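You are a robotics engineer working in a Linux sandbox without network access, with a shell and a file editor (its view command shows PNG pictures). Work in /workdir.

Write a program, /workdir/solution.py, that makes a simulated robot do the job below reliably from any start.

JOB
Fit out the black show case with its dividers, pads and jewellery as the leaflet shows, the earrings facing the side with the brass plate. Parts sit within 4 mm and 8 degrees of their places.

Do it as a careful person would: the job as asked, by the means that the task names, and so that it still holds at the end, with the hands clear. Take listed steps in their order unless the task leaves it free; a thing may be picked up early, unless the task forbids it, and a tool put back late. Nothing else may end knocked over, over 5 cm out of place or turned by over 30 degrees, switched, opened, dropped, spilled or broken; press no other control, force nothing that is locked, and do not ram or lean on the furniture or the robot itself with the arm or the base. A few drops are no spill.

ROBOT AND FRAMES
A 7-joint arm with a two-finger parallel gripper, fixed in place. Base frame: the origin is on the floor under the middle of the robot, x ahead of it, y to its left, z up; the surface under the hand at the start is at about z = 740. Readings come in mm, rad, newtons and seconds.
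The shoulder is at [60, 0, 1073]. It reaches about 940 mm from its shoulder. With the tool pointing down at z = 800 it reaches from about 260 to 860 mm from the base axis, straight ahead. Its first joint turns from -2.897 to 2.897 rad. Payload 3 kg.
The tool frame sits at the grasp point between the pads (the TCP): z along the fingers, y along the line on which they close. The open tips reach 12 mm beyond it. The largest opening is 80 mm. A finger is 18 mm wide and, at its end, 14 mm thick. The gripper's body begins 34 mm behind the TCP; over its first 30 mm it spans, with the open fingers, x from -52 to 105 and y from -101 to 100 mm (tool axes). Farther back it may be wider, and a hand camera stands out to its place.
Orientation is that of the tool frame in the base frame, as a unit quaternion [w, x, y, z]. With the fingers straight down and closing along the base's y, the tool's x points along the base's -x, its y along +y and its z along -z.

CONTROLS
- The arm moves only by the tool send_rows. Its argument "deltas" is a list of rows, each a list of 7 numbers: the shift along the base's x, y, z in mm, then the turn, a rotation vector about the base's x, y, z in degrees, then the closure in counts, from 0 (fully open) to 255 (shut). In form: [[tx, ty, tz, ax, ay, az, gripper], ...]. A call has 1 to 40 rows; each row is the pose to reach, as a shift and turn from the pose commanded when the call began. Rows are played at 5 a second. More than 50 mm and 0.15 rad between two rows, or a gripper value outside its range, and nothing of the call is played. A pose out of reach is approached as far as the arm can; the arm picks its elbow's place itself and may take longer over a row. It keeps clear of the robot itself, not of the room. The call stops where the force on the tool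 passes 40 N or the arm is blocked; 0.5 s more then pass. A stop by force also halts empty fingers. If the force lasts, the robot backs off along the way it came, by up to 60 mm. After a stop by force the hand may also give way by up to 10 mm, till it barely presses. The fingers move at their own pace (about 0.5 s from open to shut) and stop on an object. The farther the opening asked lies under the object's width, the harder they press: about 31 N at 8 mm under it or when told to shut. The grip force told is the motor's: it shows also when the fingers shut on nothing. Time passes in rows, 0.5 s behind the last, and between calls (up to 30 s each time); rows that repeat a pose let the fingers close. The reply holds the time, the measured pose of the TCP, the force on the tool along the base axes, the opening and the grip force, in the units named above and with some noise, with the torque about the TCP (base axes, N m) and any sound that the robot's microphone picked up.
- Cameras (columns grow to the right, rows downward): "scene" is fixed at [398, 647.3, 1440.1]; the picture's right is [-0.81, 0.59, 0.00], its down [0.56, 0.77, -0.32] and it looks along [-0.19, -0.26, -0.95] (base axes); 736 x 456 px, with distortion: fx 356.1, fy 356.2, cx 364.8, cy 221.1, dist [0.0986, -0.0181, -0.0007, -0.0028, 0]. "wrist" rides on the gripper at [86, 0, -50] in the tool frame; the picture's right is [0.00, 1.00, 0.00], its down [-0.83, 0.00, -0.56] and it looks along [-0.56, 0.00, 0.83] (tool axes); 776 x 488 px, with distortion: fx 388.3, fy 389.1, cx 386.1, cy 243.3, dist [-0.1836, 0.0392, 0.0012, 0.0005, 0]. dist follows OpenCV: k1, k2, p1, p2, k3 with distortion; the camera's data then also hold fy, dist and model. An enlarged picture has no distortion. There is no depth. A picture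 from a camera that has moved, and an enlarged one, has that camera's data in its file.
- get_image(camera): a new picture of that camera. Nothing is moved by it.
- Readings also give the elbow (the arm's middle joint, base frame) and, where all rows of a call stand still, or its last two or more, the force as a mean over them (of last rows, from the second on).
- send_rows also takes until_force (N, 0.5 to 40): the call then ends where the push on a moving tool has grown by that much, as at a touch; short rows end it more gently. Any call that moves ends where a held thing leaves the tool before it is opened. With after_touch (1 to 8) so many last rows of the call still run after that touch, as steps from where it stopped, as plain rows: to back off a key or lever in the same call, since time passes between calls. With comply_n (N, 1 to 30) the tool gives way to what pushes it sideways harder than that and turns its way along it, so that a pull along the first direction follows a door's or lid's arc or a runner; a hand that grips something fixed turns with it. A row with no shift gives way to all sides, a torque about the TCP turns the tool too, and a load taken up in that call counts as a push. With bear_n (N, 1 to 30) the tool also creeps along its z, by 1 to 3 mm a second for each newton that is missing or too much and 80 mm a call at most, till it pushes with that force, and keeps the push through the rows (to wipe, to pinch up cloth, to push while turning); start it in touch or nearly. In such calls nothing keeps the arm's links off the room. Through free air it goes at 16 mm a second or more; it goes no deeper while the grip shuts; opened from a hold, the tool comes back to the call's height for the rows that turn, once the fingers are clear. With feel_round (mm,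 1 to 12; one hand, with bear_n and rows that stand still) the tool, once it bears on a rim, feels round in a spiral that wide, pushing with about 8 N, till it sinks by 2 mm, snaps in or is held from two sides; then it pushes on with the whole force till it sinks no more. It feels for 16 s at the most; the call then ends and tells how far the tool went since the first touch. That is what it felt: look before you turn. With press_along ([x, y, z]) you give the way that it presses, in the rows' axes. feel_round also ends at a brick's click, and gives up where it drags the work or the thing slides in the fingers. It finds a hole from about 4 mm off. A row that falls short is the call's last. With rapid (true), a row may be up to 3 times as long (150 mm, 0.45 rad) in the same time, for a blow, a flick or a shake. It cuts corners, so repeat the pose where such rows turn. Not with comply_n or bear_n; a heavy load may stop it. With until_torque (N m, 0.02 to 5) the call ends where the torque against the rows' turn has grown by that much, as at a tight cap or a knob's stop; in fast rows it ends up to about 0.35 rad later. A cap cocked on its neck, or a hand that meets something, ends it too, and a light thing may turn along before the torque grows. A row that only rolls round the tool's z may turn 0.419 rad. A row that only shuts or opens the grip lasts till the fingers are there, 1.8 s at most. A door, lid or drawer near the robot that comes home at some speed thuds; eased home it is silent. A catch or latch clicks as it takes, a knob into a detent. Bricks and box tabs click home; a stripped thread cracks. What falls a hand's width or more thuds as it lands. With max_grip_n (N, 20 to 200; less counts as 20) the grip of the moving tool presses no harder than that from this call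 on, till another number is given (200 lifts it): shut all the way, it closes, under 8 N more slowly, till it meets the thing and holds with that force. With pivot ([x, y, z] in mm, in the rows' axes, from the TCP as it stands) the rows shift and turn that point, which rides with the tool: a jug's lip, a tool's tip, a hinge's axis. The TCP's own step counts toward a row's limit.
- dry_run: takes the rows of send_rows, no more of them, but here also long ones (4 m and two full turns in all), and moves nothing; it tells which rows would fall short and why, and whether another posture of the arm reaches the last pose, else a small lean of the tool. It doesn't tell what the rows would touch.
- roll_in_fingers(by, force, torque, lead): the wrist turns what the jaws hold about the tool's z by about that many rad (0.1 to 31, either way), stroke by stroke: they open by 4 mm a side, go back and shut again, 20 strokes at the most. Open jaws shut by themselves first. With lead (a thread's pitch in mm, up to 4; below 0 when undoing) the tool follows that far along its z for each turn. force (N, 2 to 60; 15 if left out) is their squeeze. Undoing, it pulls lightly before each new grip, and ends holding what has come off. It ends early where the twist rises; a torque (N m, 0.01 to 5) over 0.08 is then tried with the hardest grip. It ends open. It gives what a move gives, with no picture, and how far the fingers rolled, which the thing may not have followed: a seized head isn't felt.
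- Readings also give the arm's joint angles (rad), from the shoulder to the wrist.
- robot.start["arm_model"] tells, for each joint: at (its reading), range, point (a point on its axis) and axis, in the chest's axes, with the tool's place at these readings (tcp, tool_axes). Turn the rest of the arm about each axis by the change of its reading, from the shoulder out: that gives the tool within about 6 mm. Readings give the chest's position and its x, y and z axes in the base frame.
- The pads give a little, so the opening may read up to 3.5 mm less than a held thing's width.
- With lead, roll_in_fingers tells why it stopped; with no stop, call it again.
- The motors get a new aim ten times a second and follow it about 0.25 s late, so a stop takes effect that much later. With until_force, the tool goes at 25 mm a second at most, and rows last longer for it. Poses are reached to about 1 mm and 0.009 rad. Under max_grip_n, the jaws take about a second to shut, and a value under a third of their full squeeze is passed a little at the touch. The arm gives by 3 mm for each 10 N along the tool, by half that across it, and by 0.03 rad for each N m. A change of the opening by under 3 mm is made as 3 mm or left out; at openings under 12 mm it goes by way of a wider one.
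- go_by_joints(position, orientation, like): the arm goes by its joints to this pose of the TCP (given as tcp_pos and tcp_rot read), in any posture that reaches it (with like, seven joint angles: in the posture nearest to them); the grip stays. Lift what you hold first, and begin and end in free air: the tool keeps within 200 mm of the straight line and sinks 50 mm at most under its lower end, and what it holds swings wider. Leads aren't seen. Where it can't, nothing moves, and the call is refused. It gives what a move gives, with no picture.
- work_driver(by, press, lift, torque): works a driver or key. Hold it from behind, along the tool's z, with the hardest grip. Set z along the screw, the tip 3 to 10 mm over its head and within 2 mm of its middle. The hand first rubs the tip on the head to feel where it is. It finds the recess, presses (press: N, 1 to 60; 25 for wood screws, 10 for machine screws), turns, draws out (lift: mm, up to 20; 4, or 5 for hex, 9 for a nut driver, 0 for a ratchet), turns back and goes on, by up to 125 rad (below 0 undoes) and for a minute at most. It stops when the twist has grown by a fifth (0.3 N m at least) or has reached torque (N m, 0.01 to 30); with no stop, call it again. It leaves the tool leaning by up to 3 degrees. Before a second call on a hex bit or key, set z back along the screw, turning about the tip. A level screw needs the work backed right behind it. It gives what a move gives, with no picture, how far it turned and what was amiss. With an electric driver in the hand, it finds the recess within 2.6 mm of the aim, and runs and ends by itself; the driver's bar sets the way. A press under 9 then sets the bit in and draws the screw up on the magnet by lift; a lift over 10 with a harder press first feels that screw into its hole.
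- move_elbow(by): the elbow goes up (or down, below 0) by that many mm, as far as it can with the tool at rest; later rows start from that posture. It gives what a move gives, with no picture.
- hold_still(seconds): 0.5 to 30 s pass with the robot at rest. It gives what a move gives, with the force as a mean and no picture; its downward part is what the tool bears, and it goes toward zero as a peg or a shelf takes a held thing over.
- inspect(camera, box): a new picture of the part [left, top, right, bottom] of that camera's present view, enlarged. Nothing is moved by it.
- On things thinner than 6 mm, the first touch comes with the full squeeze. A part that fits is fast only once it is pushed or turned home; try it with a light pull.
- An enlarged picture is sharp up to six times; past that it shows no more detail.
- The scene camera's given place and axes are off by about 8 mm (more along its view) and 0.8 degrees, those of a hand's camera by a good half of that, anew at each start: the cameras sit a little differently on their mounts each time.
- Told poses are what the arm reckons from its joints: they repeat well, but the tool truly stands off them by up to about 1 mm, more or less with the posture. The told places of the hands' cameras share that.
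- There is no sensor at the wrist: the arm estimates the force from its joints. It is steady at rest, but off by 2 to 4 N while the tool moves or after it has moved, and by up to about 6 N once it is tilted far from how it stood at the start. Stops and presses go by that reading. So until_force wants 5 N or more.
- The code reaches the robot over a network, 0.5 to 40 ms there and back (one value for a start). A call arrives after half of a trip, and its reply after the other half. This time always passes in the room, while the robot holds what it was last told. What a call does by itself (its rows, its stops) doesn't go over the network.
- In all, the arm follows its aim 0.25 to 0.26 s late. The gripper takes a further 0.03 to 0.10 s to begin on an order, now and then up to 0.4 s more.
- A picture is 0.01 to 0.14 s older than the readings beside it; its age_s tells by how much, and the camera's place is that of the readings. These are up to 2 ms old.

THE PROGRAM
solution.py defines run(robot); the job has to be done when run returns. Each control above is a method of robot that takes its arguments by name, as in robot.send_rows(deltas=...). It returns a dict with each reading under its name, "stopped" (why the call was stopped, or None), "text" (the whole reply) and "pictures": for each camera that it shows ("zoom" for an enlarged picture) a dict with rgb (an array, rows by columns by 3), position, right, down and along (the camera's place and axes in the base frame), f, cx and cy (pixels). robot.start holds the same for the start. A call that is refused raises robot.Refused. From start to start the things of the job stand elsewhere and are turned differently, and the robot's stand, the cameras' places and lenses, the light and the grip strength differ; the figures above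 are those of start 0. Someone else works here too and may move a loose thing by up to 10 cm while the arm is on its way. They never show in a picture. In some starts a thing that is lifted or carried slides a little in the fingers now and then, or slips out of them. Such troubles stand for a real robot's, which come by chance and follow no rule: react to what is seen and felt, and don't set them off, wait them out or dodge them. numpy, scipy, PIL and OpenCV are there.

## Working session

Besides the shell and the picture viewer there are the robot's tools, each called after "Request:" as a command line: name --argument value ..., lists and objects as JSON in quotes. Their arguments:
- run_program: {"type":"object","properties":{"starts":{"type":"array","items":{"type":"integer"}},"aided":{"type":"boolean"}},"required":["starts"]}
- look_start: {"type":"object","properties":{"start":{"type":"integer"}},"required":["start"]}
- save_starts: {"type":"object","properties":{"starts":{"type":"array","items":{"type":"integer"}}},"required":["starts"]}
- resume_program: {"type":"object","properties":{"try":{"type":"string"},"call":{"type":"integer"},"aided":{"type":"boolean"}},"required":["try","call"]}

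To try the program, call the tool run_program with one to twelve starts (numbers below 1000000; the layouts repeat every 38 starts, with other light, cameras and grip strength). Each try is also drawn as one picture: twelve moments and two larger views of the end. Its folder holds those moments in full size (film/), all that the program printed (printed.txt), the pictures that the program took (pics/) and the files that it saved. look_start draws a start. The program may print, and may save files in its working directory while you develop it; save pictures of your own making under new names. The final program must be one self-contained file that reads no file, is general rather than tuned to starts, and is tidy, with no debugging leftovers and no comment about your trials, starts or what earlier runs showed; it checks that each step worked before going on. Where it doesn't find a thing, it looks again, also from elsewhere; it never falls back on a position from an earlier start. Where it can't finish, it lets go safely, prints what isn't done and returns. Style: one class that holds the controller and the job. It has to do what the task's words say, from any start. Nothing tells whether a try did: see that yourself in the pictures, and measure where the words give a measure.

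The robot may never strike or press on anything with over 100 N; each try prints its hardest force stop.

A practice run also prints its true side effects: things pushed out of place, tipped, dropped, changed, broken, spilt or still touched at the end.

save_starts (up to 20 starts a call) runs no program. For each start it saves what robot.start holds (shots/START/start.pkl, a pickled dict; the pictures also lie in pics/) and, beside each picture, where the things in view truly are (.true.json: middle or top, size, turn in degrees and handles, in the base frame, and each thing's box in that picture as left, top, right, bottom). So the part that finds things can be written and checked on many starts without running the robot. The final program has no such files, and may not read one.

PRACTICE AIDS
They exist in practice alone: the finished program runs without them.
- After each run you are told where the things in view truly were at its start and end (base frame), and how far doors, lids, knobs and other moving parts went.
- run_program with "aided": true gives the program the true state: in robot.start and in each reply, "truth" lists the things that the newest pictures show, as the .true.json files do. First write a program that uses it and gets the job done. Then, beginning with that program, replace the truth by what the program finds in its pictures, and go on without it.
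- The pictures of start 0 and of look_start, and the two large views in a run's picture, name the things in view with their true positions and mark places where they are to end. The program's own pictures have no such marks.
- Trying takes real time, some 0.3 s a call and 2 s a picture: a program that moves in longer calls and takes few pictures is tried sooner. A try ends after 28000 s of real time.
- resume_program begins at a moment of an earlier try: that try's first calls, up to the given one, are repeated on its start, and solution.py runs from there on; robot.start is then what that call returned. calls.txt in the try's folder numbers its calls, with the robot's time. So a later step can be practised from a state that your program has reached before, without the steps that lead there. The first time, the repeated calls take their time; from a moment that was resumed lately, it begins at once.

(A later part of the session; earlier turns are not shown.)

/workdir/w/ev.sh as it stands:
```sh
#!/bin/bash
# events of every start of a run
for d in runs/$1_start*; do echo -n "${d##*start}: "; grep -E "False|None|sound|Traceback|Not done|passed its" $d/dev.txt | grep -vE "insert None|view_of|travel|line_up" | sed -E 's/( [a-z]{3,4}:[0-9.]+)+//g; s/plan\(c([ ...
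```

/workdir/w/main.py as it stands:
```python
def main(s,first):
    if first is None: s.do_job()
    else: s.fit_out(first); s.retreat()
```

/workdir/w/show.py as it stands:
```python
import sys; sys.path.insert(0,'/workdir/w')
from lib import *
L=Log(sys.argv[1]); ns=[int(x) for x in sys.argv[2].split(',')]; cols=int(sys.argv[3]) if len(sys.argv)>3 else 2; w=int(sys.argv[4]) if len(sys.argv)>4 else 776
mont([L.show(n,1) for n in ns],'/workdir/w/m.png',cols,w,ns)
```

Request:
run_program --starts '[1034,1035,1036,1037,1038,1039,1040,1041,1042,1043,1044,1045]' --aided false

```text
start 1034: the program ran to its end; ended at 744 s after 538 calls; force stops 0; side effects: none; picture: runs/046_start1034/film.png
truly, at the start (base frame, mm): black show case middle [491.0, 366.0, 764.0], turned -45.0 degrees; long divider middle [392.0, 268.0, 765.0], turned -45.0 degrees; short divider middle [367.0, 243.0, 765.0], turned -45.0 degrees; short divider middle [342.0, 219.0, 765.0], turned -45.0 degrees; cream slotted pad middle [397.0, 568.0, 758.0], turned 118.0 degrees; pink earring card middle [781.0, 139.0, 785.0], turned -45.0 degrees; cream slotted pad middle [305.0, 618.0, 758.0], turned -45.0 degrees; black earring card middle [661.0, 260.0, 785.0], turned -45.0 degrees; cream slotted pad middle [304.0, 463.0, 758.0], turned -45.0 degrees; teal earring card middle [721.0, 200.0, 785.0], turned -45.0 degrees; blue finger pad middle [132.0, 466.0, 770.0], turned 101.0 degrees; gold band ring middle [157.0, 601.0, 753.0], turned -24.0 degrees; narrow gold bangle middle [169.0, 335.0, 752.0], turned 104.0 degrees; blue finger pad middle [586.0, 179.0, 770.0], turned -45.0 degrees; silver band ring middle [441.0, 109.0, 753.0], turned 95.0 degrees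; narrow silver bangle middle [520.0, 2.0, 755.0], turned -65.0 degrees
truly, at the end (base frame, mm): black show case middle [491.0, 367.0, 764.0], turned -45.0 degrees; long divider middle [492.0, 367.0, 766.0], turned -45.0 degrees; short divider middle [520.0, 339.0, 766.0], turned -135.0 degrees; short divider middle [463.0, 395.0, 766.0], turned -135.0 degrees; cream slotted pad middle [520.0, 395.0, 764.0], turned 135.0 degrees; pink earring card middle [460.0, 450.0, 794.0], turned -45.0 degrees; cream slotted pad middle [576.0, 338.0, 764.0], turned 135.0 degrees; black earring card middle [517.0, 393.0, 794.0], turned -45.0 degrees; cream slotted pad middle [464.0, 452.0, 764.0], turned -45.0 degrees; teal earring card middle [574.0, 335.0, 794.0], turned -45.0 degrees; blue finger pad middle [407.0, 396.0, 776.0], turned 45.0 degrees; gold band ring middle [406.0, 396.0, 764.0], turned -39.0 degrees; narrow gold bangle middle [463.0, 339.0, 778.0], turned 88.0 degrees; blue finger pad middle [519.0, 281.0, 776.0], turned -45.0 degrees; silver band ring middle [519.0, 281.0, 764.0], turned 94.0 degrees; narrow silver bangle middle [462.0, 338.0, 766.0], turned -51.0 degrees
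seated 16 real 1004

start 1035: the program ran to its end; ended at 765 s after 539 calls; force stops 0; side effects: none; picture: runs/046_start1035/film.png
truly, at the start (base frame, mm): black show case middle [578.0, 285.0, 764.0], turned -45.0 degrees; long divider middle [478.0, 186.0, 765.0], turned -45.0 degrees; short divider middle [453.0, 161.0, 765.0], turned -45.0 degrees; short divider middle [429.0, 137.0, 765.0], turned -45.0 degrees; cream slotted pad middle [493.0, 468.0, 758.0], turned -132.0 degrees; pink earring card middle [867.0, 58.0, 785.0], turned -45.0 degrees; cream slotted pad middle [435.0, 560.0, 758.0], turned 33.0 degrees; black earring card middle [748.0, 178.0, 785.0], turned -45.0 degrees; cream slotted pad middle [391.0, 381.0, 758.0], turned -45.0 degrees; teal earring card middle [807.0, 118.0, 785.0], turned -45.0 degrees; blue finger pad middle [271.0, 558.0, 770.0], turned 124.0 degrees; gold band ring middle [176.0, 380.0, 753.0], turned 175.0 degrees; narrow gold bangle middle [299.0, 335.0, 755.0], turned -102.0 degrees; blue finger pad middle [699.0, 105.0, 770.0], turned 59.0 degrees; silver band ring middle [344.0, 247.0, 753.0], turned 98.0 degrees; narrow silver bangle middle [670.0, -112.0, 755.0], turned -77.0 degrees
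truly, at the end (base frame, mm): black show case middle [578.0, 285.0, 764.0], turned -45.0 degrees; long divider middle [578.0, 285.0, 766.0], turned -45.0 degrees; short divider middle [606.0, 256.0, 766.0], turned -135.0 degrees; short divider middle [550.0, 313.0, 766.0], turned -135.0 degrees; cream slotted pad middle [606.0, 313.0, 764.0], turned -45.0 degrees; pink earring card middle [547.0, 367.0, 794.0], turned -45.0 degrees; cream slotted pad middle [662.0, 255.0, 764.0], turned -45.0 degrees; black earring card middle [603.0, 312.0, 794.0], turned -45.0 degrees; cream slotted pad middle [549.0, 369.0, 764.0], turned -45.0 degrees; teal earring card middle [660.0, 253.0, 794.0], turned -45.0 degrees; blue finger pad middle [493.0, 314.0, 776.0], turned 135.0 degrees; gold band ring middle [493.0, 313.0, 764.0], turned 160.0 degrees; narrow gold bangle middle [550.0, 256.0, 778.0], turned -116.0 degrees; blue finger pad middle [606.0, 200.0, 776.0], turned 45.0 degrees; silver band ring middle [606.0, 201.0, 764.0], turned 83.0 degrees; narrow silver bangle middle [550.0, 255.0, 766.0], turned -62.0 degrees
seated 16 real 1016

start 1036: the program ran to its end; ended at 860 s after 628 calls; force stops 0; side effects: none; picture: runs/046_start1036/film.png
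truly, at the start (base frame, mm): black show case middle [619.0, 390.0, 764.0], turned -46.0 degrees; long divider middle [519.0, 292.0, 765.0], turned -46.0 degrees; short divider middle [494.0, 268.0, 765.0], turned -46.0 degrees; short divider middle [469.0, 243.0, 765.0], turned -46.0 degrees; cream slotted pad middle [524.0, 599.0, 758.0], turned -45.0 degrees; pink earring card middle [907.0, 162.0, 785.0], turned -46.0 degrees; cream slotted pad middle [417.0, 663.0, 758.0], turned -49.0 degrees; black earring card middle [788.0, 283.0, 785.0], turned -46.0 degrees; cream slotted pad middle [395.0, 528.0, 758.0], turned -10.0 degrees; teal earring card middle [847.0, 223.0, 785.0], turned -46.0 degrees; blue finger pad middle [300.0, 612.0, 770.0], turned -160.0 degrees; narrow gold bangle middle [231.0, 481.0, 755.0], turned -27.0 degrees; blue finger pad middle [878.0, 58.0, 770.0], turned -34.0 degrees; silver band ring middle [695.0, 67.0, 753.0], turned -33.0 degrees; narrow silver bangle middle [734.0, 3.0, 755.0], turned 18.0 degrees; red drum pad middle [759.0, 162.0, 768.0], turned 116.0 degrees
truly, at the end (base frame, mm): black show case middle [618.0, 390.0, 764.0], turned -46.0 degrees; long divider middle [618.0, 390.0, 766.0], turned -46.0 degrees; short divider middle [646.0, 362.0, 766.0], turned -136.0 degrees; short divider middle [590.0, 419.0, 766.0], turned -136.0 degrees; cream slotted pad middle [703.0, 361.0, 764.0], turned 134.0 degrees; pink earring card middle [588.0, 474.0, 794.0], turned -46.0 degrees; cream slotted pad middle [646.0, 419.0, 764.0], turned -46.0 degrees; black earring card middle [643.0, 417.0, 794.0], turned -46.0 degrees; cream slotted pad middle [591.0, 476.0, 764.0], turned -46.0 degrees; teal earring card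 middle [699.0, 360.0, 794.0], turned -46.0 degrees; blue finger pad middle [533.0, 420.0, 776.0], turned -136.0 degrees; gold band ring middle [533.0, 421.0, 764.0], turned -50.0 degrees; narrow gold bangle middle [589.0, 363.0, 778.0], turned -42.0 degrees; blue finger pad middle [645.0, 305.0, 776.0], turned 44.0 degrees; silver band ring middle [646.0, 305.0, 764.0], turned -31.0 degrees; narrow silver bangle middle [589.0, 362.0, 766.0], turned 32.0 degrees
seated 16 real 1145

start 1037: the program ran to its end; ended at 2055 s after 1271 calls; force stops 0; side effects: none; picture: runs/046_start1037/film.png
truly, at the start (base frame, mm): black show case middle [724.0, -152.0, 764.0], turned -89.0 degrees; long divider middle [584.0, -156.0, 765.0], turned -89.0 degrees; short divider middle [549.0, -156.0, 765.0], turned -89.0 degrees; short divider middle [514.0, -157.0, 765.0], turned -89.0 degrees; cream slotted pad middle [765.0, 48.0, 758.0], turned -89.0 degrees; pink earring card middle [778.0, -516.0, 785.0], turned -89.0 degrees; cream slotted pad middle [816.0, 175.0, 758.0], turned 61.0 degrees; black earring card middle [774.0, -346.0, 785.0], turned -89.0 degrees; cream slotted pad middle [588.0, 128.0, 758.0], turned -14.0 degrees; teal earring card middle [776.0, -431.0, 785.0], turned -89.0 degrees; blue finger pad middle [650.0, 253.0, 770.0], turned 44.0 degrees; gold band ring middle [476.0, 116.0, 750.0], turned -139.0 degrees; narrow gold bangle middle [511.0, -26.0, 755.0], turned -165.0 degrees; blue finger pad middle [663.0, -354.0, 770.0], turned -89.0 degrees; silver band ring middle [702.0, -533.0, 753.0], turned -6.0 degrees; narrow silver bangle middle [521.0, -503.0, 755.0], turned -18.0 degrees
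truly, at the end (base frame, mm): black show case middle [724.0, -152.0, 764.0], turned -89.0 degrees; long divider middle [724.0, -152.0, 766.0], turned -89.0 degrees; short divider middle [725.0, -192.0, 766.0], turned -179.0 degrees; short divider middle [724.0, -112.0, 766.0], turned -179.0 degrees; cream slotted pad middle [764.0, -151.0, 764.0], turned -89.0 degrees; pink earring card middle [759.0, -70.0, 794.0], turned -89.0 degrees; cream slotted pad middle [766.0, -232.0, 764.0], turned -89.0 degrees; black earring card middle [761.0, -152.0, 794.0], turned -89.0 degrees; cream slotted pad middle [762.0, -71.0, 764.0], turned 91.0 degrees; teal earring card middle [762.0, -232.0, 794.0], turned -89.0 degrees; blue finger pad middle [683.0, -73.0, 776.0], turned 1.0 degrees; gold band ring middle [683.0, -73.0, 764.0], turned -144.0 degrees; narrow gold bangle middle [684.0, -154.0, 778.0], turned -166.0 degrees; blue finger pad middle [686.0, -233.0, 776.0], turned -89.0 degrees; silver band ring middle [687.0, -234.0, 764.0], turned -1.0 degrees; narrow silver bangle middle [684.0, -153.0, 766.0], turned -3.0 degrees
seated 16 real 2232

start 1038: the program ran to its end; ended at 704 s after 506 calls; force stops 0; side effects: none; picture: runs/046_start1038/film.png
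truly, at the start (base frame, mm): black show case middle [515.0, 341.0, 764.0], turned -48.0 degrees; long divider middle [411.0, 247.0, 765.0], turned -48.0 degrees; short divider middle [385.0, 224.0, 765.0], turned -48.0 degrees; short divider middle [359.0, 200.0, 765.0], turned -48.0 degrees; cream slotted pad middle [415.0, 520.0, 758.0], turned -48.0 degrees; pink earring card middle [793.0, 100.0, 785.0], turned -48.0 degrees; cream slotted pad middle [340.0, 624.0, 758.0], turned 5.0 degrees; black earring card middle [680.0, 226.0, 785.0], turned -48.0 degrees; cream slotted pad middle [313.0, 472.0, 758.0], turned -88.0 degrees; teal earring card middle [737.0, 163.0, 785.0], turned -48.0 degrees; blue finger pad middle [172.0, 565.0, 770.0], turned 80.0 degrees; gold band ring middle [259.0, 304.0, 753.0], turned -47.0 degrees; narrow gold bangle middle [126.0, 449.0, 755.0], turned -102.0 degrees; blue finger pad middle [601.0, 149.0, 770.0], turned -48.0 degrees; silver band ring middle [458.0, 141.0, 753.0], turned 163.0 degrees; narrow silver bangle middle [584.0, -37.0, 755.0], turned -141.0 degrees
truly, at the end (base frame, mm): black show case middle [515.0, 341.0, 764.0], turned -48.0 degrees; long divider middle [515.0, 341.0, 766.0], turned -48.0 degrees; short divider middle [543.0, 311.0, 766.0], turned -138.0 degrees; short divider middle [489.0, 371.0, 766.0], turned -138.0 degrees; cream slotted pad middle [545.0, 368.0, 764.0], turned -48.0 degrees; pink earring card middle [489.0, 425.0, 794.0], turned -48.0 degrees; cream slotted pad middle [600.0, 308.0, 764.0], turned -48.0 degrees; black earring card middle [542.0, 366.0, 794.0], turned -48.0 degrees; cream slotted pad middle [492.0, 427.0, 764.0], turned -48.0 degrees; teal earring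 card middle [597.0, 306.0, 794.0], turned -48.0 degrees; blue finger pad middle [539.0, 254.0, 776.0], turned 42.0 degrees; gold band ring middle [432.0, 374.0, 764.0], turned -63.0 degrees; narrow gold bangle middle [486.0, 314.0, 778.0], turned -132.0 degrees; blue finger pad middle [432.0, 374.0, 776.0], turned -48.0 degrees; silver band ring middle [540.0, 255.0, 764.0], turned 162.0 degrees; narrow silver bangle middle [486.0, 314.0, 766.0], turned -126.0 degrees
seated 16 real 922

start 1039: the program ran to its end; ended at 1010 s after 722 calls; force stops 0; side effects: none; picture: runs/046_start1039/film.png
truly, at the start (base frame, mm): black show case middle [607.0, 394.0, 764.0], turned -45.0 degrees; long divider middle [507.0, 295.0, 765.0], turned -45.0 degrees; short divider middle [483.0, 270.0, 765.0], turned -45.0 degrees; short divider middle [458.0, 246.0, 765.0], turned -45.0 degrees; cream slotted pad middle [498.0, 567.0, 758.0], turned -45.0 degrees; pink earring card middle [896.0, 167.0, 785.0], turned -45.0 degrees; cream slotted pad middle [477.0, 688.0, 757.0], turned 73.0 degrees; black earring card middle [777.0, 288.0, 785.0], turned -45.0 degrees; cream slotted pad middle [394.0, 495.0, 758.0], turned 172.0 degrees; teal earring card middle [837.0, 227.0, 785.0], turned -45.0 degrees; blue finger pad middle [341.0, 633.0, 770.0], turned 136.0 degrees; gold band ring middle [257.0, 500.0, 753.0], turned -83.0 degrees; narrow gold bangle middle [276.0, 390.0, 754.0], turned -115.0 degrees; blue finger pad middle [702.0, 206.0, 770.0], turned -45.0 degrees; silver band ring middle [359.0, 300.0, 750.0], turned 26.0 degrees; narrow silver bangle middle [638.0, 68.0, 755.0], turned -112.0 degrees
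truly, at the end (base frame, mm): black show case middle [607.0, 394.0, 764.0], turned -45.0 degrees; long divider middle [607.0, 394.0, 766.0], turned -45.0 degrees; short divider middle [635.0, 366.0, 766.0], turned -135.0 degrees; short divider middle [579.0, 423.0, 766.0], turned -136.0 degrees; cream slotted pad middle [636.0, 423.0, 764.0], turned -46.0 degrees; pink earring card middle [577.0, 478.0, 794.0], turned -45.0 degrees; cream slotted pad middle [692.0, 365.0, 764.0], turned -46.0 degrees; black earring card middle [633.0, 421.0, 794.0], turned -46.0 degrees; cream slotted pad middle [580.0, 479.0, 764.0], turned 135.0 degrees; teal earring card middle [689.0, 363.0, 794.0], turned -46.0 degrees; blue finger pad middle [635.0, 309.0, 776.0], turned 135.0 degrees; gold band ring middle [523.0, 424.0, 764.0], turned -89.0 degrees; narrow gold bangle middle [578.0, 367.0, 778.0], turned -117.0 degrees; blue finger pad middle [522.0, 423.0, 776.0], turned -45.0 degrees; silver band ring middle [634.0, 309.0, 764.0], turned 29.0 degrees; narrow silver bangle middle [578.0, 367.0, 766.0], turned -98.0 degrees
seated 16 real 1232

start 1040: the program ran to its end; ended at 936 s after 639 calls; force stops 0; side effects: none; picture: runs/046_start1040/film.png
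truly, at the start (base frame, mm): black show case middle [600.0, 345.0, 764.0], turned -44.0 degrees; long divider middle [503.0, 243.0, 765.0], turned -44.0 degrees; short divider middle [479.0, 218.0, 765.0], turned -44.0 degrees; short divider middle [455.0, 193.0, 765.0], turned -44.0 degrees; cream slotted pad middle [504.0, 518.0, 758.0], turned 38.0 degrees; pink earring card middle [896.0, 126.0, 785.0], turned -44.0 degrees; cream slotted pad middle [413.0, 630.0, 758.0], turned -86.0 degrees; black earring card middle [773.0, 243.0, 785.0], turned -44.0 degrees; cream slotted pad middle [410.0, 436.0, 758.0], turned -44.0 degrees; teal earring card middle [834.0, 185.0, 785.0], turned -44.0 degrees; blue finger pad middle [253.0, 554.0, 770.0], turned 134.0 degrees; gold band ring middle [234.0, 353.0, 744.0], turned -76.0 degrees; narrow gold bangle middle [315.0, 298.0, 755.0], turned -26.0 degrees; blue finger pad middle [700.0, 160.0, 770.0], turned -44.0 degrees; silver band ring middle [774.0, -36.0, 753.0], turned 151.0 degrees; narrow silver bangle middle [642.0, 8.0, 755.0], turned 165.0 degrees
truly, at the end (base frame, mm): black show case middle [600.0, 345.0, 764.0], turned -44.0 degrees; long divider middle [600.0, 345.0, 766.0], turned -44.0 degrees; short divider middle [629.0, 318.0, 766.0], turned -134.0 degrees; short divider middle [571.0, 373.0, 766.0], turned -134.0 degrees; cream slotted pad middle [628.0, 374.0, 764.0], turned 136.0 degrees; pink earring card middle [567.0, 428.0, 794.0], turned -43.0 degrees; cream slotted pad middle [686.0, 319.0, 764.0], turned 136.0 degrees; black earring card middle [625.0, 372.0, 794.0], turned -44.0 degrees; cream slotted pad middle [569.0, 429.0, 764.0], turned -43.0 degrees; teal earring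 card middle [684.0, 316.0, 794.0], turned -44.0 degrees; blue finger pad middle [515.0, 371.0, 776.0], turned 136.0 degrees; gold band ring middle [515.0, 372.0, 764.0], turned -76.0 degrees; narrow gold bangle middle [573.0, 317.0, 778.0], turned -40.0 degrees; blue finger pad middle [630.0, 261.0, 776.0], turned -44.0 degrees; silver band ring middle [631.0, 261.0, 764.0], turned 166.0 degrees; narrow silver bangle middle [573.0, 317.0, 766.0], turned -179.0 degrees
seated 16 real 1191

start 1041: the program ran to its end; ended at 855 s after 615 calls; force stops 0; side effects: none; picture: runs/046_start1041/film.png
truly, at the start (base frame, mm): black show case middle [591.0, 428.0, 764.0], turned -45.0 degrees; long divider middle [491.0, 330.0, 765.0], turned -45.0 degrees; short divider middle [466.0, 305.0, 765.0], turned -45.0 degrees; short divider middle [441.0, 280.0, 765.0], turned -45.0 degrees; cream slotted pad middle [483.0, 602.0, 758.0], turned -45.0 degrees; pink earring card middle [880.0, 200.0, 785.0], turned -45.0 degrees; cream slotted pad middle [422.0, 720.0, 758.0], turned 13.0 degrees; black earring card middle [760.0, 321.0, 785.0], turned -45.0 degrees; cream slotted pad middle [404.0, 525.0, 758.0], turned -45.0 degrees; teal earring card middle [820.0, 260.0, 785.0], turned -45.0 degrees; blue finger pad middle [297.0, 479.0, 770.0], turned -127.0 degrees; gold band ring middle [386.0, 387.0, 753.0], turned -46.0 degrees; narrow gold bangle middle [221.0, 555.0, 755.0], turned 61.0 degrees; blue finger pad middle [685.0, 240.0, 770.0], turned -45.0 degrees; silver band ring middle [852.0, 129.0, 753.0], turned 78.0 degrees; narrow silver bangle middle [621.0, 81.0, 755.0], turned 55.0 degrees
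truly, at the end (base frame, mm): black show case middle [590.0, 429.0, 764.0], turned -46.0 degrees; long divider middle [590.0, 429.0, 766.0], turned -46.0 degrees; short divider middle [618.0, 401.0, 766.0], turned -136.0 degrees; short divider middle [562.0, 458.0, 766.0], turned -136.0 degrees; cream slotted pad middle [619.0, 457.0, 764.0], turned -45.0 degrees; pink earring card middle [559.0, 513.0, 794.0], turned -46.0 degrees; cream slotted pad middle [675.0, 400.0, 764.0], turned -45.0 degrees; black earring card middle [616.0, 455.0, 794.0], turned -45.0 degrees; cream slotted pad middle [562.0, 515.0, 764.0], turned -46.0 degrees; teal earring card middle [672.0, 398.0, 794.0], turned -45.0 degrees; blue finger pad middle [505.0, 459.0, 776.0], turned -135.0 degrees; gold band ring middle [506.0, 459.0, 764.0], turned -46.0 degrees; narrow gold bangle middle [561.0, 401.0, 778.0], turned 42.0 degrees; blue finger pad middle [617.0, 345.0, 776.0], turned -46.0 degrees; silver band ring middle [617.0, 345.0, 764.0], turned 78.0 degrees; narrow silver bangle middle [561.0, 401.0, 766.0], turned 69.0 degrees
seated 16 real 1093

start 1042: the program ran to its end; ended at 740 s after 514 calls; force stops 0; side effects: none; picture: runs/046_start1042/film.png
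truly, at the start (base frame, mm): black show case middle [531.0, 387.0, 764.0], turned -44.0 degrees; long divider middle [434.0, 286.0, 765.0], turned -44.0 degrees; short divider middle [410.0, 261.0, 765.0], turned -44.0 degrees; short divider middle [386.0, 235.0, 765.0], turned -44.0 degrees; cream slotted pad middle [406.0, 706.0, 754.0], turned -147.0 degrees; pink earring card middle [826.0, 167.0, 785.0], turned -44.0 degrees; cream slotted pad middle [339.0, 634.0, 758.0], turned -44.0 degrees; black earring card middle [704.0, 284.0, 785.0], turned -44.0 degrees; cream slotted pad middle [342.0, 478.0, 758.0], turned -44.0 degrees; teal earring card middle [765.0, 225.0, 785.0], turned -44.0 degrees; blue finger pad middle [263.0, 555.0, 770.0], turned -44.0 degrees; gold band ring middle [154.0, 548.0, 753.0], turned 18.0 degrees; narrow gold bangle middle [255.0, 438.0, 755.0], turned -25.0 degrees; blue finger pad middle [603.0, 86.0, 770.0], turned 32.0 degrees; silver band ring middle [451.0, 139.0, 753.0], turned -4.0 degrees; narrow silver bangle middle [786.0, 41.0, 754.0], turned -101.0 degrees
truly, at the end (base frame, mm): black show case middle [531.0, 387.0, 764.0], turned -44.0 degrees; long divider middle [531.0, 387.0, 766.0], turned -44.0 degrees; short divider middle [561.0, 359.0, 766.0], turned -134.0 degrees; short divider middle [503.0, 415.0, 766.0], turned -134.0 degrees; cream slotted pad middle [617.0, 359.0, 764.0], turned 136.0 degrees; pink earring card middle [499.0, 469.0, 794.0], turned -44.0 degrees; cream slotted pad middle [559.0, 416.0, 764.0], turned -44.0 degrees; black earring card middle [557.0, 413.0, 794.0], turned -44.0 degrees; cream slotted pad middle [502.0, 471.0, 764.0], turned -44.0 degrees; teal earring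 card middle [615.0, 357.0, 794.0], turned -44.0 degrees; blue finger pad middle [562.0, 303.0, 776.0], turned -44.0 degrees; gold band ring middle [447.0, 413.0, 764.0], turned 3.0 degrees; narrow gold bangle middle [504.0, 357.0, 778.0], turned -39.0 degrees; blue finger pad middle [447.0, 413.0, 776.0], turned 46.0 degrees; silver band ring middle [563.0, 303.0, 764.0], turned -4.0 degrees; narrow silver bangle middle [503.0, 359.0, 766.0], turned -10.0 degrees
seated 16 real 982

start 1043: the program ran to its end; ended at 882 s after 619 calls; force stops 0; side effects: none; picture: runs/046_start1043/film.png
truly, at the start (base frame, mm): black show case middle [563.0, 540.0, 764.0], turned 127.0 degrees; long divider middle [450.0, 428.0, 765.0], turned -47.0 degrees; short divider middle [424.0, 404.0, 765.0], turned -47.0 degrees; short divider middle [399.0, 380.0, 765.0], turned -47.0 degrees; cream slotted pad middle [447.0, 701.0, 758.0], turned -47.0 degrees; pink earring card middle [836.0, 291.0, 785.0], turned -47.0 degrees; cream slotted pad middle [371.0, 781.0, 758.0], turned -47.0 degrees; black earring card middle [719.0, 415.0, 785.0], turned -47.0 degrees; cream slotted pad middle [367.0, 625.0, 758.0], turned -47.0 degrees; teal earring card middle [777.0, 353.0, 785.0], turned -47.0 degrees; blue finger pad middle [212.0, 667.0, 770.0], turned 2.0 degrees; gold band ring middle [474.0, 258.0, 751.0], turned 73.0 degrees; narrow gold bangle middle [289.0, 557.0, 755.0], turned -25.0 degrees; blue finger pad middle [653.0, 351.0, 770.0], turned -68.0 degrees; silver band ring middle [797.0, 213.0, 753.0], turned 170.0 degrees; narrow silver bangle middle [652.0, 143.0, 755.0], turned -149.0 degrees
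truly, at the end (base frame, mm): black show case middle [563.0, 540.0, 764.0], turned 127.0 degrees; long divider middle [563.0, 540.0, 766.0], turned -53.0 degrees; short divider middle [540.0, 572.0, 766.0], turned -143.0 degrees; short divider middle [588.0, 508.0, 766.0], turned -143.0 degrees; cream slotted pad middle [531.0, 516.0, 764.0], turned -53.0 degrees; pink earring card middle [582.0, 455.0, 794.0], turned 127.0 degrees; cream slotted pad middle [483.0, 580.0, 764.0], turned -53.0 degrees; black earring card middle [533.0, 519.0, 794.0], turned 127.0 degrees; cream slotted pad middle [580.0, 453.0, 764.0], turned -53.0 degrees; teal earring card middle [486.0, 581.0, 794.0], turned 127.0 degrees; blue finger pad middle [644.0, 500.0, 776.0], turned -143.0 degrees; narrow gold bangle middle [595.0, 564.0, 778.0], turned -40.0 degrees; blue finger pad middle [548.0, 628.0, 776.0], turned -53.0 degrees; narrow silver bangle middle [595.0, 565.0, 766.0], turned -134.0 degrees; red drum pad middle [595.0, 564.0, 774.0], turned -143.0 degrees; divider holder middle [425.0, 405.0, 755.0], turned -46.0 degrees
seated 16 real 1099

start 1044: the program ran to its end; ended at 891 s after 650 calls; force stops 0; side effects: none; picture: runs/046_start1044/film.png
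truly, at the start (base frame, mm): black show case middle [507.0, 353.0, 764.0], turned -44.0 degrees; long divider middle [409.0, 252.0, 765.0], turned -44.0 degrees; short divider middle [384.0, 227.0, 765.0], turned -44.0 degrees; short divider middle [360.0, 202.0, 765.0], turned -44.0 degrees; cream slotted pad middle [395.0, 525.0, 758.0], turned -44.0 degrees; pink earring card middle [800.0, 131.0, 785.0], turned -44.0 degrees; cream slotted pad middle [330.0, 650.0, 758.0], turned -70.0 degrees; black earring card middle [678.0, 249.0, 785.0], turned -44.0 degrees; cream slotted pad middle [318.0, 446.0, 758.0], turned -44.0 degrees; teal earring card middle [739.0, 190.0, 785.0], turned -44.0 degrees; blue finger pad middle [261.0, 549.0, 770.0], turned -99.0 degrees; gold band ring middle [265.0, 275.0, 753.0], turned -156.0 degrees; narrow gold bangle middle [165.0, 421.0, 755.0], turned 180.0 degrees; blue finger pad middle [590.0, 160.0, 770.0], turned 112.0 degrees; silver band ring middle [425.0, 96.0, 750.0], turned 103.0 degrees; narrow silver bangle middle [570.0, 3.0, 755.0], turned -32.0 degrees
truly, at the end (base frame, mm): black show case middle [507.0, 353.0, 764.0], turned -44.0 degrees; long divider middle [507.0, 353.0, 766.0], turned -44.0 degrees; short divider middle [535.0, 325.0, 766.0], turned -134.0 degrees; short divider middle [478.0, 381.0, 766.0], turned -134.0 degrees; cream slotted pad middle [534.0, 382.0, 764.0], turned -44.0 degrees; pink earring card middle [475.0, 435.0, 794.0], turned -45.0 degrees; cream slotted pad middle [592.0, 325.0, 764.0], turned 136.0 degrees; black earring card middle [532.0, 380.0, 794.0], turned -44.0 degrees; cream slotted pad middle [477.0, 438.0, 764.0], turned -45.0 degrees; teal earring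 card middle [589.0, 323.0, 794.0], turned -44.0 degrees; blue finger pad middle [536.0, 268.0, 776.0], turned -134.0 degrees; gold band ring middle [421.0, 381.0, 764.0], turned -156.0 degrees; narrow gold bangle middle [478.0, 325.0, 778.0], turned 165.0 degrees; blue finger pad middle [421.0, 380.0, 776.0], turned 136.0 degrees; silver band ring middle [536.0, 268.0, 764.0], turned 97.0 degrees; narrow silver bangle middle [478.0, 324.0, 766.0], turned -17.0 degrees
seated 16 real 1174

start 1045: the program ran to its end; ended at 746 s after 530 calls; force stops 0; side effects: none; picture: runs/046_start1045/film.png
truly, at the start (base frame, mm): black show case middle [573.0, 275.0, 764.0], turned -46.0 degrees; long divider middle [472.0, 178.0, 765.0], turned -46.0 degrees; short divider middle [447.0, 154.0, 765.0], turned -46.0 degrees; short divider middle [421.0, 130.0, 765.0], turned -46.0 degrees; cream slotted pad middle [468.0, 451.0, 758.0], turned -46.0 degrees; pink earring card middle [858.0, 42.0, 785.0], turned -46.0 degrees; cream slotted pad middle [413.0, 553.0, 758.0], turned 117.0 degrees; black earring card middle [741.0, 165.0, 785.0], turned -46.0 degrees; cream slotted pad middle [259.0, 431.0, 758.0], turned 26.0 degrees; teal earring card middle [800.0, 104.0, 785.0], turned -46.0 degrees; blue finger pad middle [302.0, 323.0, 770.0], turned -117.0 degrees; gold band ring middle [321.0, 219.0, 753.0], turned -87.0 degrees; narrow gold bangle middle [277.0, 553.0, 755.0], turned 142.0 degrees; blue finger pad middle [670.0, 99.0, 770.0], turned -75.0 degrees; silver band ring middle [796.0, -60.0, 753.0], turned 133.0 degrees; narrow silver bangle middle [691.0, -109.0, 755.0], turned -114.0 degrees
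truly, at the end (base frame, mm): black show case middle [573.0, 275.0, 764.0], turned -46.0 degrees; long divider middle [573.0, 275.0, 766.0], turned -46.0 degrees; short divider middle [601.0, 246.0, 766.0], turned -136.0 degrees; short divider middle [546.0, 304.0, 766.0], turned -136.0 degrees; cream slotted pad middle [602.0, 303.0, 764.0], turned -46.0 degrees; pink earring card middle [544.0, 359.0, 794.0], turned -46.0 degrees; cream slotted pad middle [658.0, 245.0, 764.0], turned -47.0 degrees; black earring card middle [600.0, 300.0, 794.0], turned -46.0 degrees; cream slotted pad middle [547.0, 361.0, 764.0], turned 134.0 degrees; teal earring card middle [655.0, 242.0, 794.0], turned -47.0 degrees; blue finger pad middle [489.0, 306.0, 776.0], turned -136.0 degrees; gold band ring middle [489.0, 306.0, 764.0], turned -86.0 degrees; narrow gold bangle middle [544.0, 248.0, 778.0], turned 127.0 degrees; blue finger pad middle [599.0, 189.0, 776.0], turned -46.0 degrees; silver band ring middle [599.0, 190.0, 764.0], turned 149.0 degrees; narrow silver bangle middle [544.0, 247.0, 766.0], turned -99.0 degrees
seated 16 real 999
```

```bash
cd /workdir; python w/build.py --final; cmp solution.py /tmp/final_045.py && echo "final restored"; bash w/ev.sh 046 420; echo; grep -c "left the tool" runs/046_*/dev.txt | tr '\n' ' '; echo; grep "== step" runs/046_start1037/dev.txt | cut -c1-70
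```

```text
final restored
1034: 
1035: 
1036: 
1037:  put_in cream/cream -> False v40| take silver ring -> False open 33.8 v87| refit silver ring 4 -> False v88| put_in card/pink -> False v120| refit wood card holder 4 -> False v210|
1038: 
1039:  take gold ring -> False open 34.4 v94| refit gold ring 4 -> False v95|
1040:  put_in cream/cream -> False v39| take cream -> False open 32.2 v52| refit cream 4 -> False v53|
1041:  take gold bangle -> False open 68.6 v82| refit gold bangle 4 -> False v83|
1042: 
1043: 
1044:  put_in blue/blue -> False v77|
1045: 

runs/046_start1034/dev.txt:0 runs/046_start1035/dev.txt:0 runs/046_start1036/dev.txt:0 runs/046_start1037/dev.txt:2 runs/046_start1038/dev.txt:0 runs/046_start1039/dev.txt:0 runs/046_start1040/dev.txt:1 runs/046_start1041/dev.txt:0 runs/046_start1042/dev.txt:0 runs/046_start1043/dev.txt:0 runs/046_start1044/dev.txt:1 runs/046_start1045/dev.txt:0 
== step 0 long/pale wood call 36 t 43 real 254
== step 1 short/pale wood call 70 t 116 real 307
== step 2 short/pale wood call 94 t 152 real 346
== step 3 cream/cream call 121 t 194 real 388
== step 4 cream/cream call 149 t 232 real 428
== step 5 cream/cream call 176 t 268 real 467
== step 6 blue/blue call 236 t 372 real 588
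== step 7 red/red call 267 t 412 real 626
== step 8 blue/blue call 298 t 456 real 685
== step 9 bangle/silver call 323 t 487 real 718
== step 10 ring/gold call 348 t 518 real 749
== step 11 bangle/gold call 373 t 552 real 790
== step 12 ring/silver call 398 t 583 real 820
== step 13 card/black call 455 t 660 real 898
== step 14 card/teal call 489 t 705 real 943
== step 15 card/pink call 546 t 781 real 1018
```

```bash
cd /workdir; sed -n '/== step 15/,$p' runs/046_start1037/dev.txt | sed -E 's/( [a-z]{3,4}:[0-9.]+)+//g; s/P\([^)]*\)//g; s/ +/ /g' | cut -c1-150 | grep -vE "held|miss|pad " | head -90; for s in 1037 1040 1044; do grep "left the tool" runs/046_start$s/dev.txt | cut -c1-30,100-200; done
```

```text
== step 15 card/pink call 546 t 781 real 1018
 take pink card plan(c0.8 lean 0/0 yaw 91/91 open 22) -> True open 1.2 v120
 travel -> False v120
 line_up card/pink -> None v120
 put_in card/pink plan(c0.8 lean 0/0 yaw 91/91 open 22) -> False v120
 ! call 592 stopped in row 24: touch F [-0.6, -1.1, 3.2] open 0.0 at [664.7, -456.0, 775.2] 
 touch -1.24
 drag [ 16.63 -68. 0.11] 0 -1.24 [ 0.02 0.17 -1.74]
 drag_towards pink card -3.12 -> True v125
 view_of [545,-488,759] 330 -> None v125
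 ! call 625 stopped in row 4: touch F [-0.9, -0.4, 1.7] open 0.0 at [593.6, -490.2, 775.2] 
 touch 13.2
 drag_towards pink card -3.12 -> True v129
 view_of [541,-488,759] 330 -> None v129
 ! call 657 stopped in row 4: touch F [0.4, -0.9, 2.4] open 0.0 at [567.8, -438.7, 775.3] 
 touch 13.3
 drag_towards pink card -3.12 -> True v133
 view_of [541,-488,759] 330 -> None v133
 ! call 689 stopped in row 4: touch F [-0.5, -1.1, 1.8] open 0.0 at [568.1, -536.0, 775.1] 
 touch 13.2
 drag_towards pink card -3.12 -> True v137
 view_of [541,-488,759] 330 -> None v137
 elbow 73
 elbow 58.8 
 ! call 722 stopped in row 5: touch F [-1.5, -1.2, 2.4] open 0.0 at [591.2, -517.7, 775.5] 
 touch 13.5
 drag_towards pink card -3.12 -> True v141
 view_of [541,-488,759] 330 -> None v141
 ! call 754 stopped in row 5: touch F [-0.6, -2.0, 0.2] open 0.0 at [592.2, -459.3, 775.2] 
 touch 13.2
 drag_towards pink card -3.12 -> True v145
 view_of [541,-488,759] 330 -> None v145
 elbow 75.9
 elbow 5.79 
 ! call 787 stopped in row 24: touch F [-0.5, -0.8, 0.4] open 0.0 at [540.3, -441.8, 761.3] 
 touch -0.644
 ! call 789 stopped in row 10: touch F [-1.1, -1.7, 1.3] open 0.0 at [540.3, -446.2, 761.3] 
 drag [34.99 -0.77 0.02] 0 -0.644 [-0.25 36.19 -1.14]
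 drag_towards pink card -3.12 -> True v149
 view_of [541,-523,759] 330 -> None v149
 ! call 820 stopped in row 23: touch F [-0.3, -0.4, 2.5] open 0.0 at [541.5, -533.8, 761.3] 
 touch -0.597
 drag [-34.99 0.77 -0.02] 0 -0.597 [-0.63 -1.89 -1.1 ]
 drag_towards pink card -3.12 -> True v153
 view_of [541,-453,759] 330 -> None v153
 ! call 853 stopped in row 4: touch F [-1.6, -0.3, 2.0] open 0.0 at [577.7, -414.3, 775.2] 
 touch 13.2
 drag_towards pink card -3.12 -> True v157
 view_of [538,-459,759] 330 -> None v157
 ! call 885 stopped in row 5: touch F [-1.6, -0.5, 2.4] open 0.0 at [583.7, -495.4, 775.2] 
 touch 13.2
 drag_towards pink card -3.12 -> True v161
 view_of [538,-459,759] 330 -> None v161
 ! call 917 stopped in row 3: touch F [-0.9, -1.3, 1.7] open 0.0 at [552.0, -407.3, 775.2] 
 touch 13.2
 drag_towards pink card -3.12 -> True v165
 view_of [538,-458,759] 330 -> None v165
 elbow 70.8
 elbow 60.2 
 elbow 71.3
 elbow 50.1 
 ! call 951 stopped in row 24: touch F [-1.1, -1.9, 0.8] open 0.0 at [551.1, -506.6, 761.3] 
 touch -0.626
 drag [-34. -8.31 -0. ] 0 -0.626 [-0.83 -1.64 -1.13]
 drag_towards pink card -3.12 -> True v169
 view_of [529,-425,759] 330 -> None v169
 ! call 983 stopped in row 8: touch F [-0.5, -1.5, 1.3] open 0.0 at [551.6, -382.1, 775.2] 
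 drag_towards pink card -3.12 -> True v173
 view_of [532,-434,759] 330 -> None v173
 elbow 83.2
 elbow 22.3 
 ! call 1015 stopped in row 4: touch F [-1.4, -1.3, 1.0] open 0.0 at [584.1, -422.9, 775.1] 
 touch 13.1
 drag_towards pink card -3.12 -> True v177
 view_of [532,-433,759] 330 -> None v177
 ! call 1047 stopped in row 4: touch F [-0.3, -0.2, 1.6] open 0.0 at [573.8, -475.4, 775.3] 
 touch 13.3
 drag_towards pink card -3.12 -> True v181
 view_of [533,-434,759] 330 -> None v181
 ! call 1079 stopped in row 23: touch F [-0.7, -1.0, 1.2] open 0.0 at [519.8, -385.8, 761.2] 
 touch -0.743
 ! call 1081 stopped in row 8: touch F [0.6, -1.2, 0.2] open 0.0 at [520.1, -386.5, 761.6] 
 drag [34. 8.31 0. ] 0 -0.743 [-9.97 37.99 -0.84]
 drag_towards pink card -3.12 -> True v185
 view_of [541,-467,759] 330 -> None v185
 elbow 77
 elbow 62.9 
 ! call 1113 stopped in row 23: touch F [-1.4, -0.6, 0.6] open 0.0 at [545.6, -481.4, 761.3] 
 touch -0.631
 drag [-34. -8.31 -0. ] 0 -0.631 [-0.37 -1.88 -1.03]
   ! call 188 stopped in row 5d one F [-0.8, -1.3, 0.1] open 0.0 at [809.6, 130.9, 822.4] 
   ! call 558 stopped in row 9d one F [-0.1, -1.0, 0.8] open 0.0 at [668.0, -421.2, 914.8] 
   ! call 173 stopped in row 1ed one F [-0.8, -0.3, 2.5] open 0.0 at [502.6, 517.5, 793.2] 
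   ! call 369 stopped in row 5d one F [-0.1, 0.8, -0.2] open 0.0 at [309.1, 500.0, 829.3] 
```

View /workdir/runs/046_start1043/film.png

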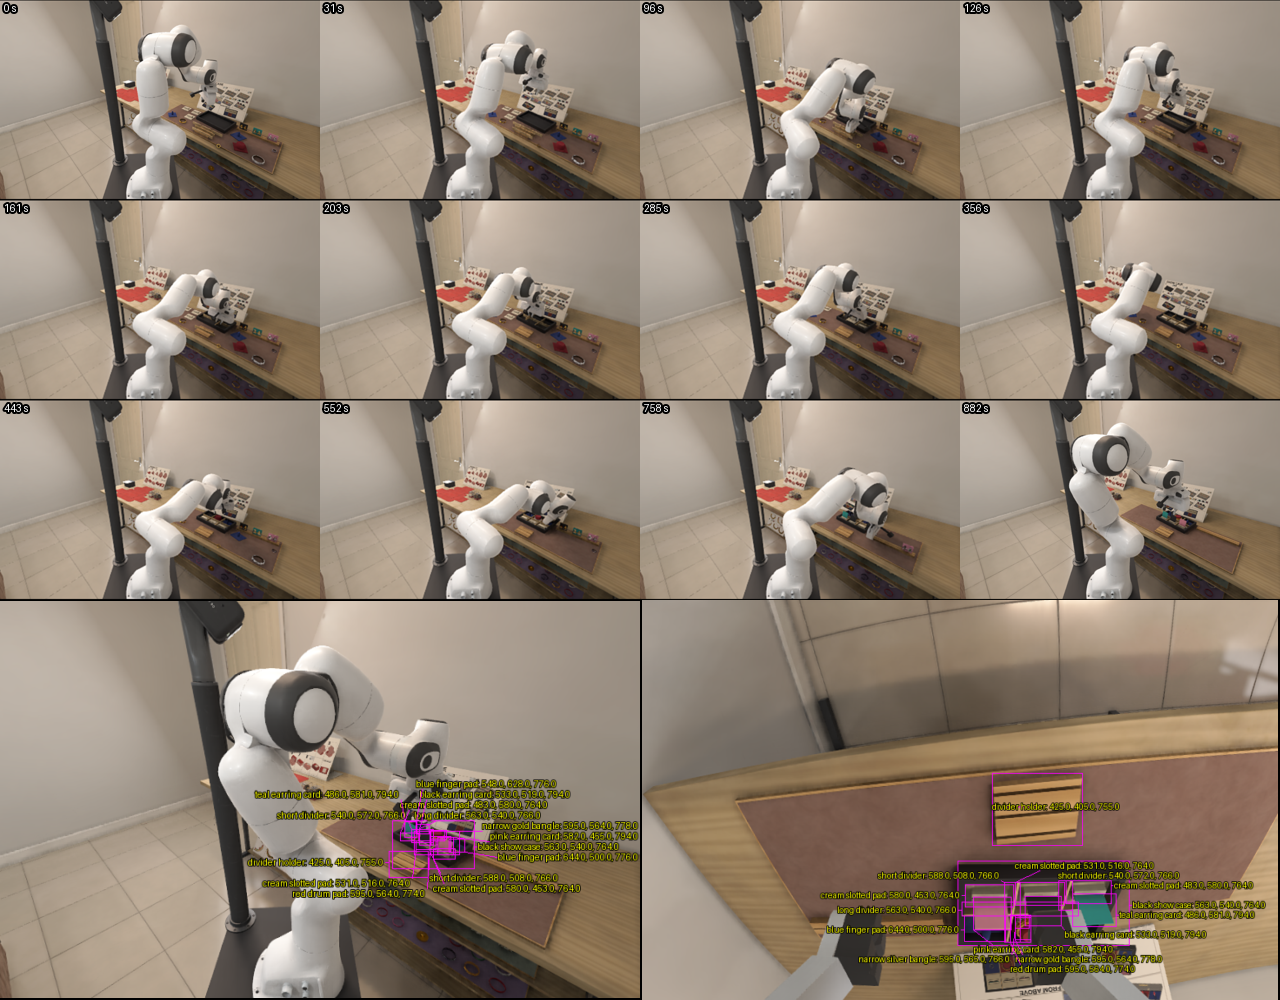

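```bash
cd /workdir; sed -n '/== step 15/,$p' runs/046_start1037/dev.txt | sed -E 's/( [a-z]{3,4}:[0-9.]+)+//g; s/P\([^)]*\)//g; s/ +/ /g' | cut -c1-150 | grep -vE "held|miss|pad " | sed -n '91,125p'; OMP_NUM_THREADS=1 python w/show.py 046_start1037 124,125,128,129,132,133,152,153 4 480; cp w/m.png w/m1.png; tail -16 runs/046_start1043/dev.txt | cut -c1-130
```

```text
 drag_towards pink card -3.12 -> True v189
 view_of [523,-400,759] 330 -> None v189
 elbow 79.7
 elbow 65.5 
 ! call 1147 stopped in row 23: touch F [0.9, -1.5, -0.4] open 0.0 at [525.5, -410.9, 766.5] 
 touch -0.287
 drag [ 28.97 -16.59 0.04] -0.0604 -0.287 [ 0.86 0.09 -0.99]
 drag_towards pink card -3.12 -> True v193
 view_of [511,-437,759] 330 -> None v193
 elbow 85.1
 elbow 22 
 ! call 1176 stopped in row 13: touch F [-0.7, -1.5, 2.2] open 78.7 at [501.5, -441.8, 778.0] 
 touch 2.38
 take pink card plan(c2.9 lean 24/0 yaw -89/-89 open 22) -> True open 0.9 v197
 ! call 1203 stopped in row 15: touch F [0.5, -0.5, 0.2] open 0.9 at [762.4, -70.8, 836.0] 
 insert None 8.29
 ! call 1204 stopped in row 5: touch F [-0.6, -0.6, -1.0] open 0.9 at [761.3, -70.6, 836.0] 
 insert None 8.29
 put_in card/pink plan(c2.9 lean 24/0 yaw -89/-89 open 22) -> True v202
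 seat [-1.1 -1.82 0.23] 1.79 0.905
 check_seat pink card card/pink -> True v203
 seat [ 0.1 -0.1 0.21] 0.657 0.895
 check_seat gold ring ring/gold -> True v204
 seat [ 0.93 -1.57 -2.06] 1.84 0.77
 check_seat gold bangle bangle/gold -> True v205
 seat [0.33 0.82 0.42] 0.642 0.86
 check_seat silver ring ring/silver -> True v206
 seat [ 0.42 -1.13 -0.32] 4.73 0.808
 check_seat black card card/black -> True v207
 seat [ 0.77 -1.39 -0.13] 4.81 0.824
 check_seat teal card card/teal -> True v208
 seat [-1.05 -1.65 0.16] 2 0.898
 check_seat pink card card/pink -> True v209
 refit wood card holder 4 -> False v210
 take wood card holder plan(c2.3 lean 0/0 yaw 85/91 open 48) -> True open 35.6 v215
   check_seat pink card card/pink -> True case:0.91 case:0.91 card:0.88 card:0.87  v131
      seat [-0.02 -0.6   0.16] 0.376 0.909
   check_seat gold ring ring/gold -> True case:0.91 case:0.91 ring:0.91 ring:0.91  v132
      seat [0.34 0.01 0.  ] 0.677 0.731
   check_seat gold bangle bangle/gold -> True case:0.89 case:0.89 bang:0.73 bang:0.74  v133
      seat [-0.12 -0.78  0.45] 0.243 0.875
   check_seat silver ring ring/silver -> True case:0.89 case:0.89 ring:0.88 ring:0.87  v134
      seat [ 1.22 -1.6  -0.06] 4.47 0.741
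   check_seat black card card/black -> True case:0.92 case:0.92 card:0.74 card:0.75  v135
      seat [-0.79 -1.17  0.37] 3.92 0.95
   check_seat teal card card/teal -> True case:0.87 case:0.87 card:0.95 card:0.95  v136
      seat [ 0.98 -2.2   0.47] 5.15 0.868
   check_seat pink card card/pink -> True case:0.91 case:0.91 card:0.87 card:0.87  v137
   take wood card holder plan(c1.1 lean 0/0 yaw 134/133 open 48) -> True card:0.77 open 35.8 v139
      retreat P(362.3 229.9 1040.1 y-142.80 t179.8) P(362.7 229.8 1040.0 y-142.77 t180.0) [0.634,-0.482,0.017,2.64]
end t 882 real 1099
```

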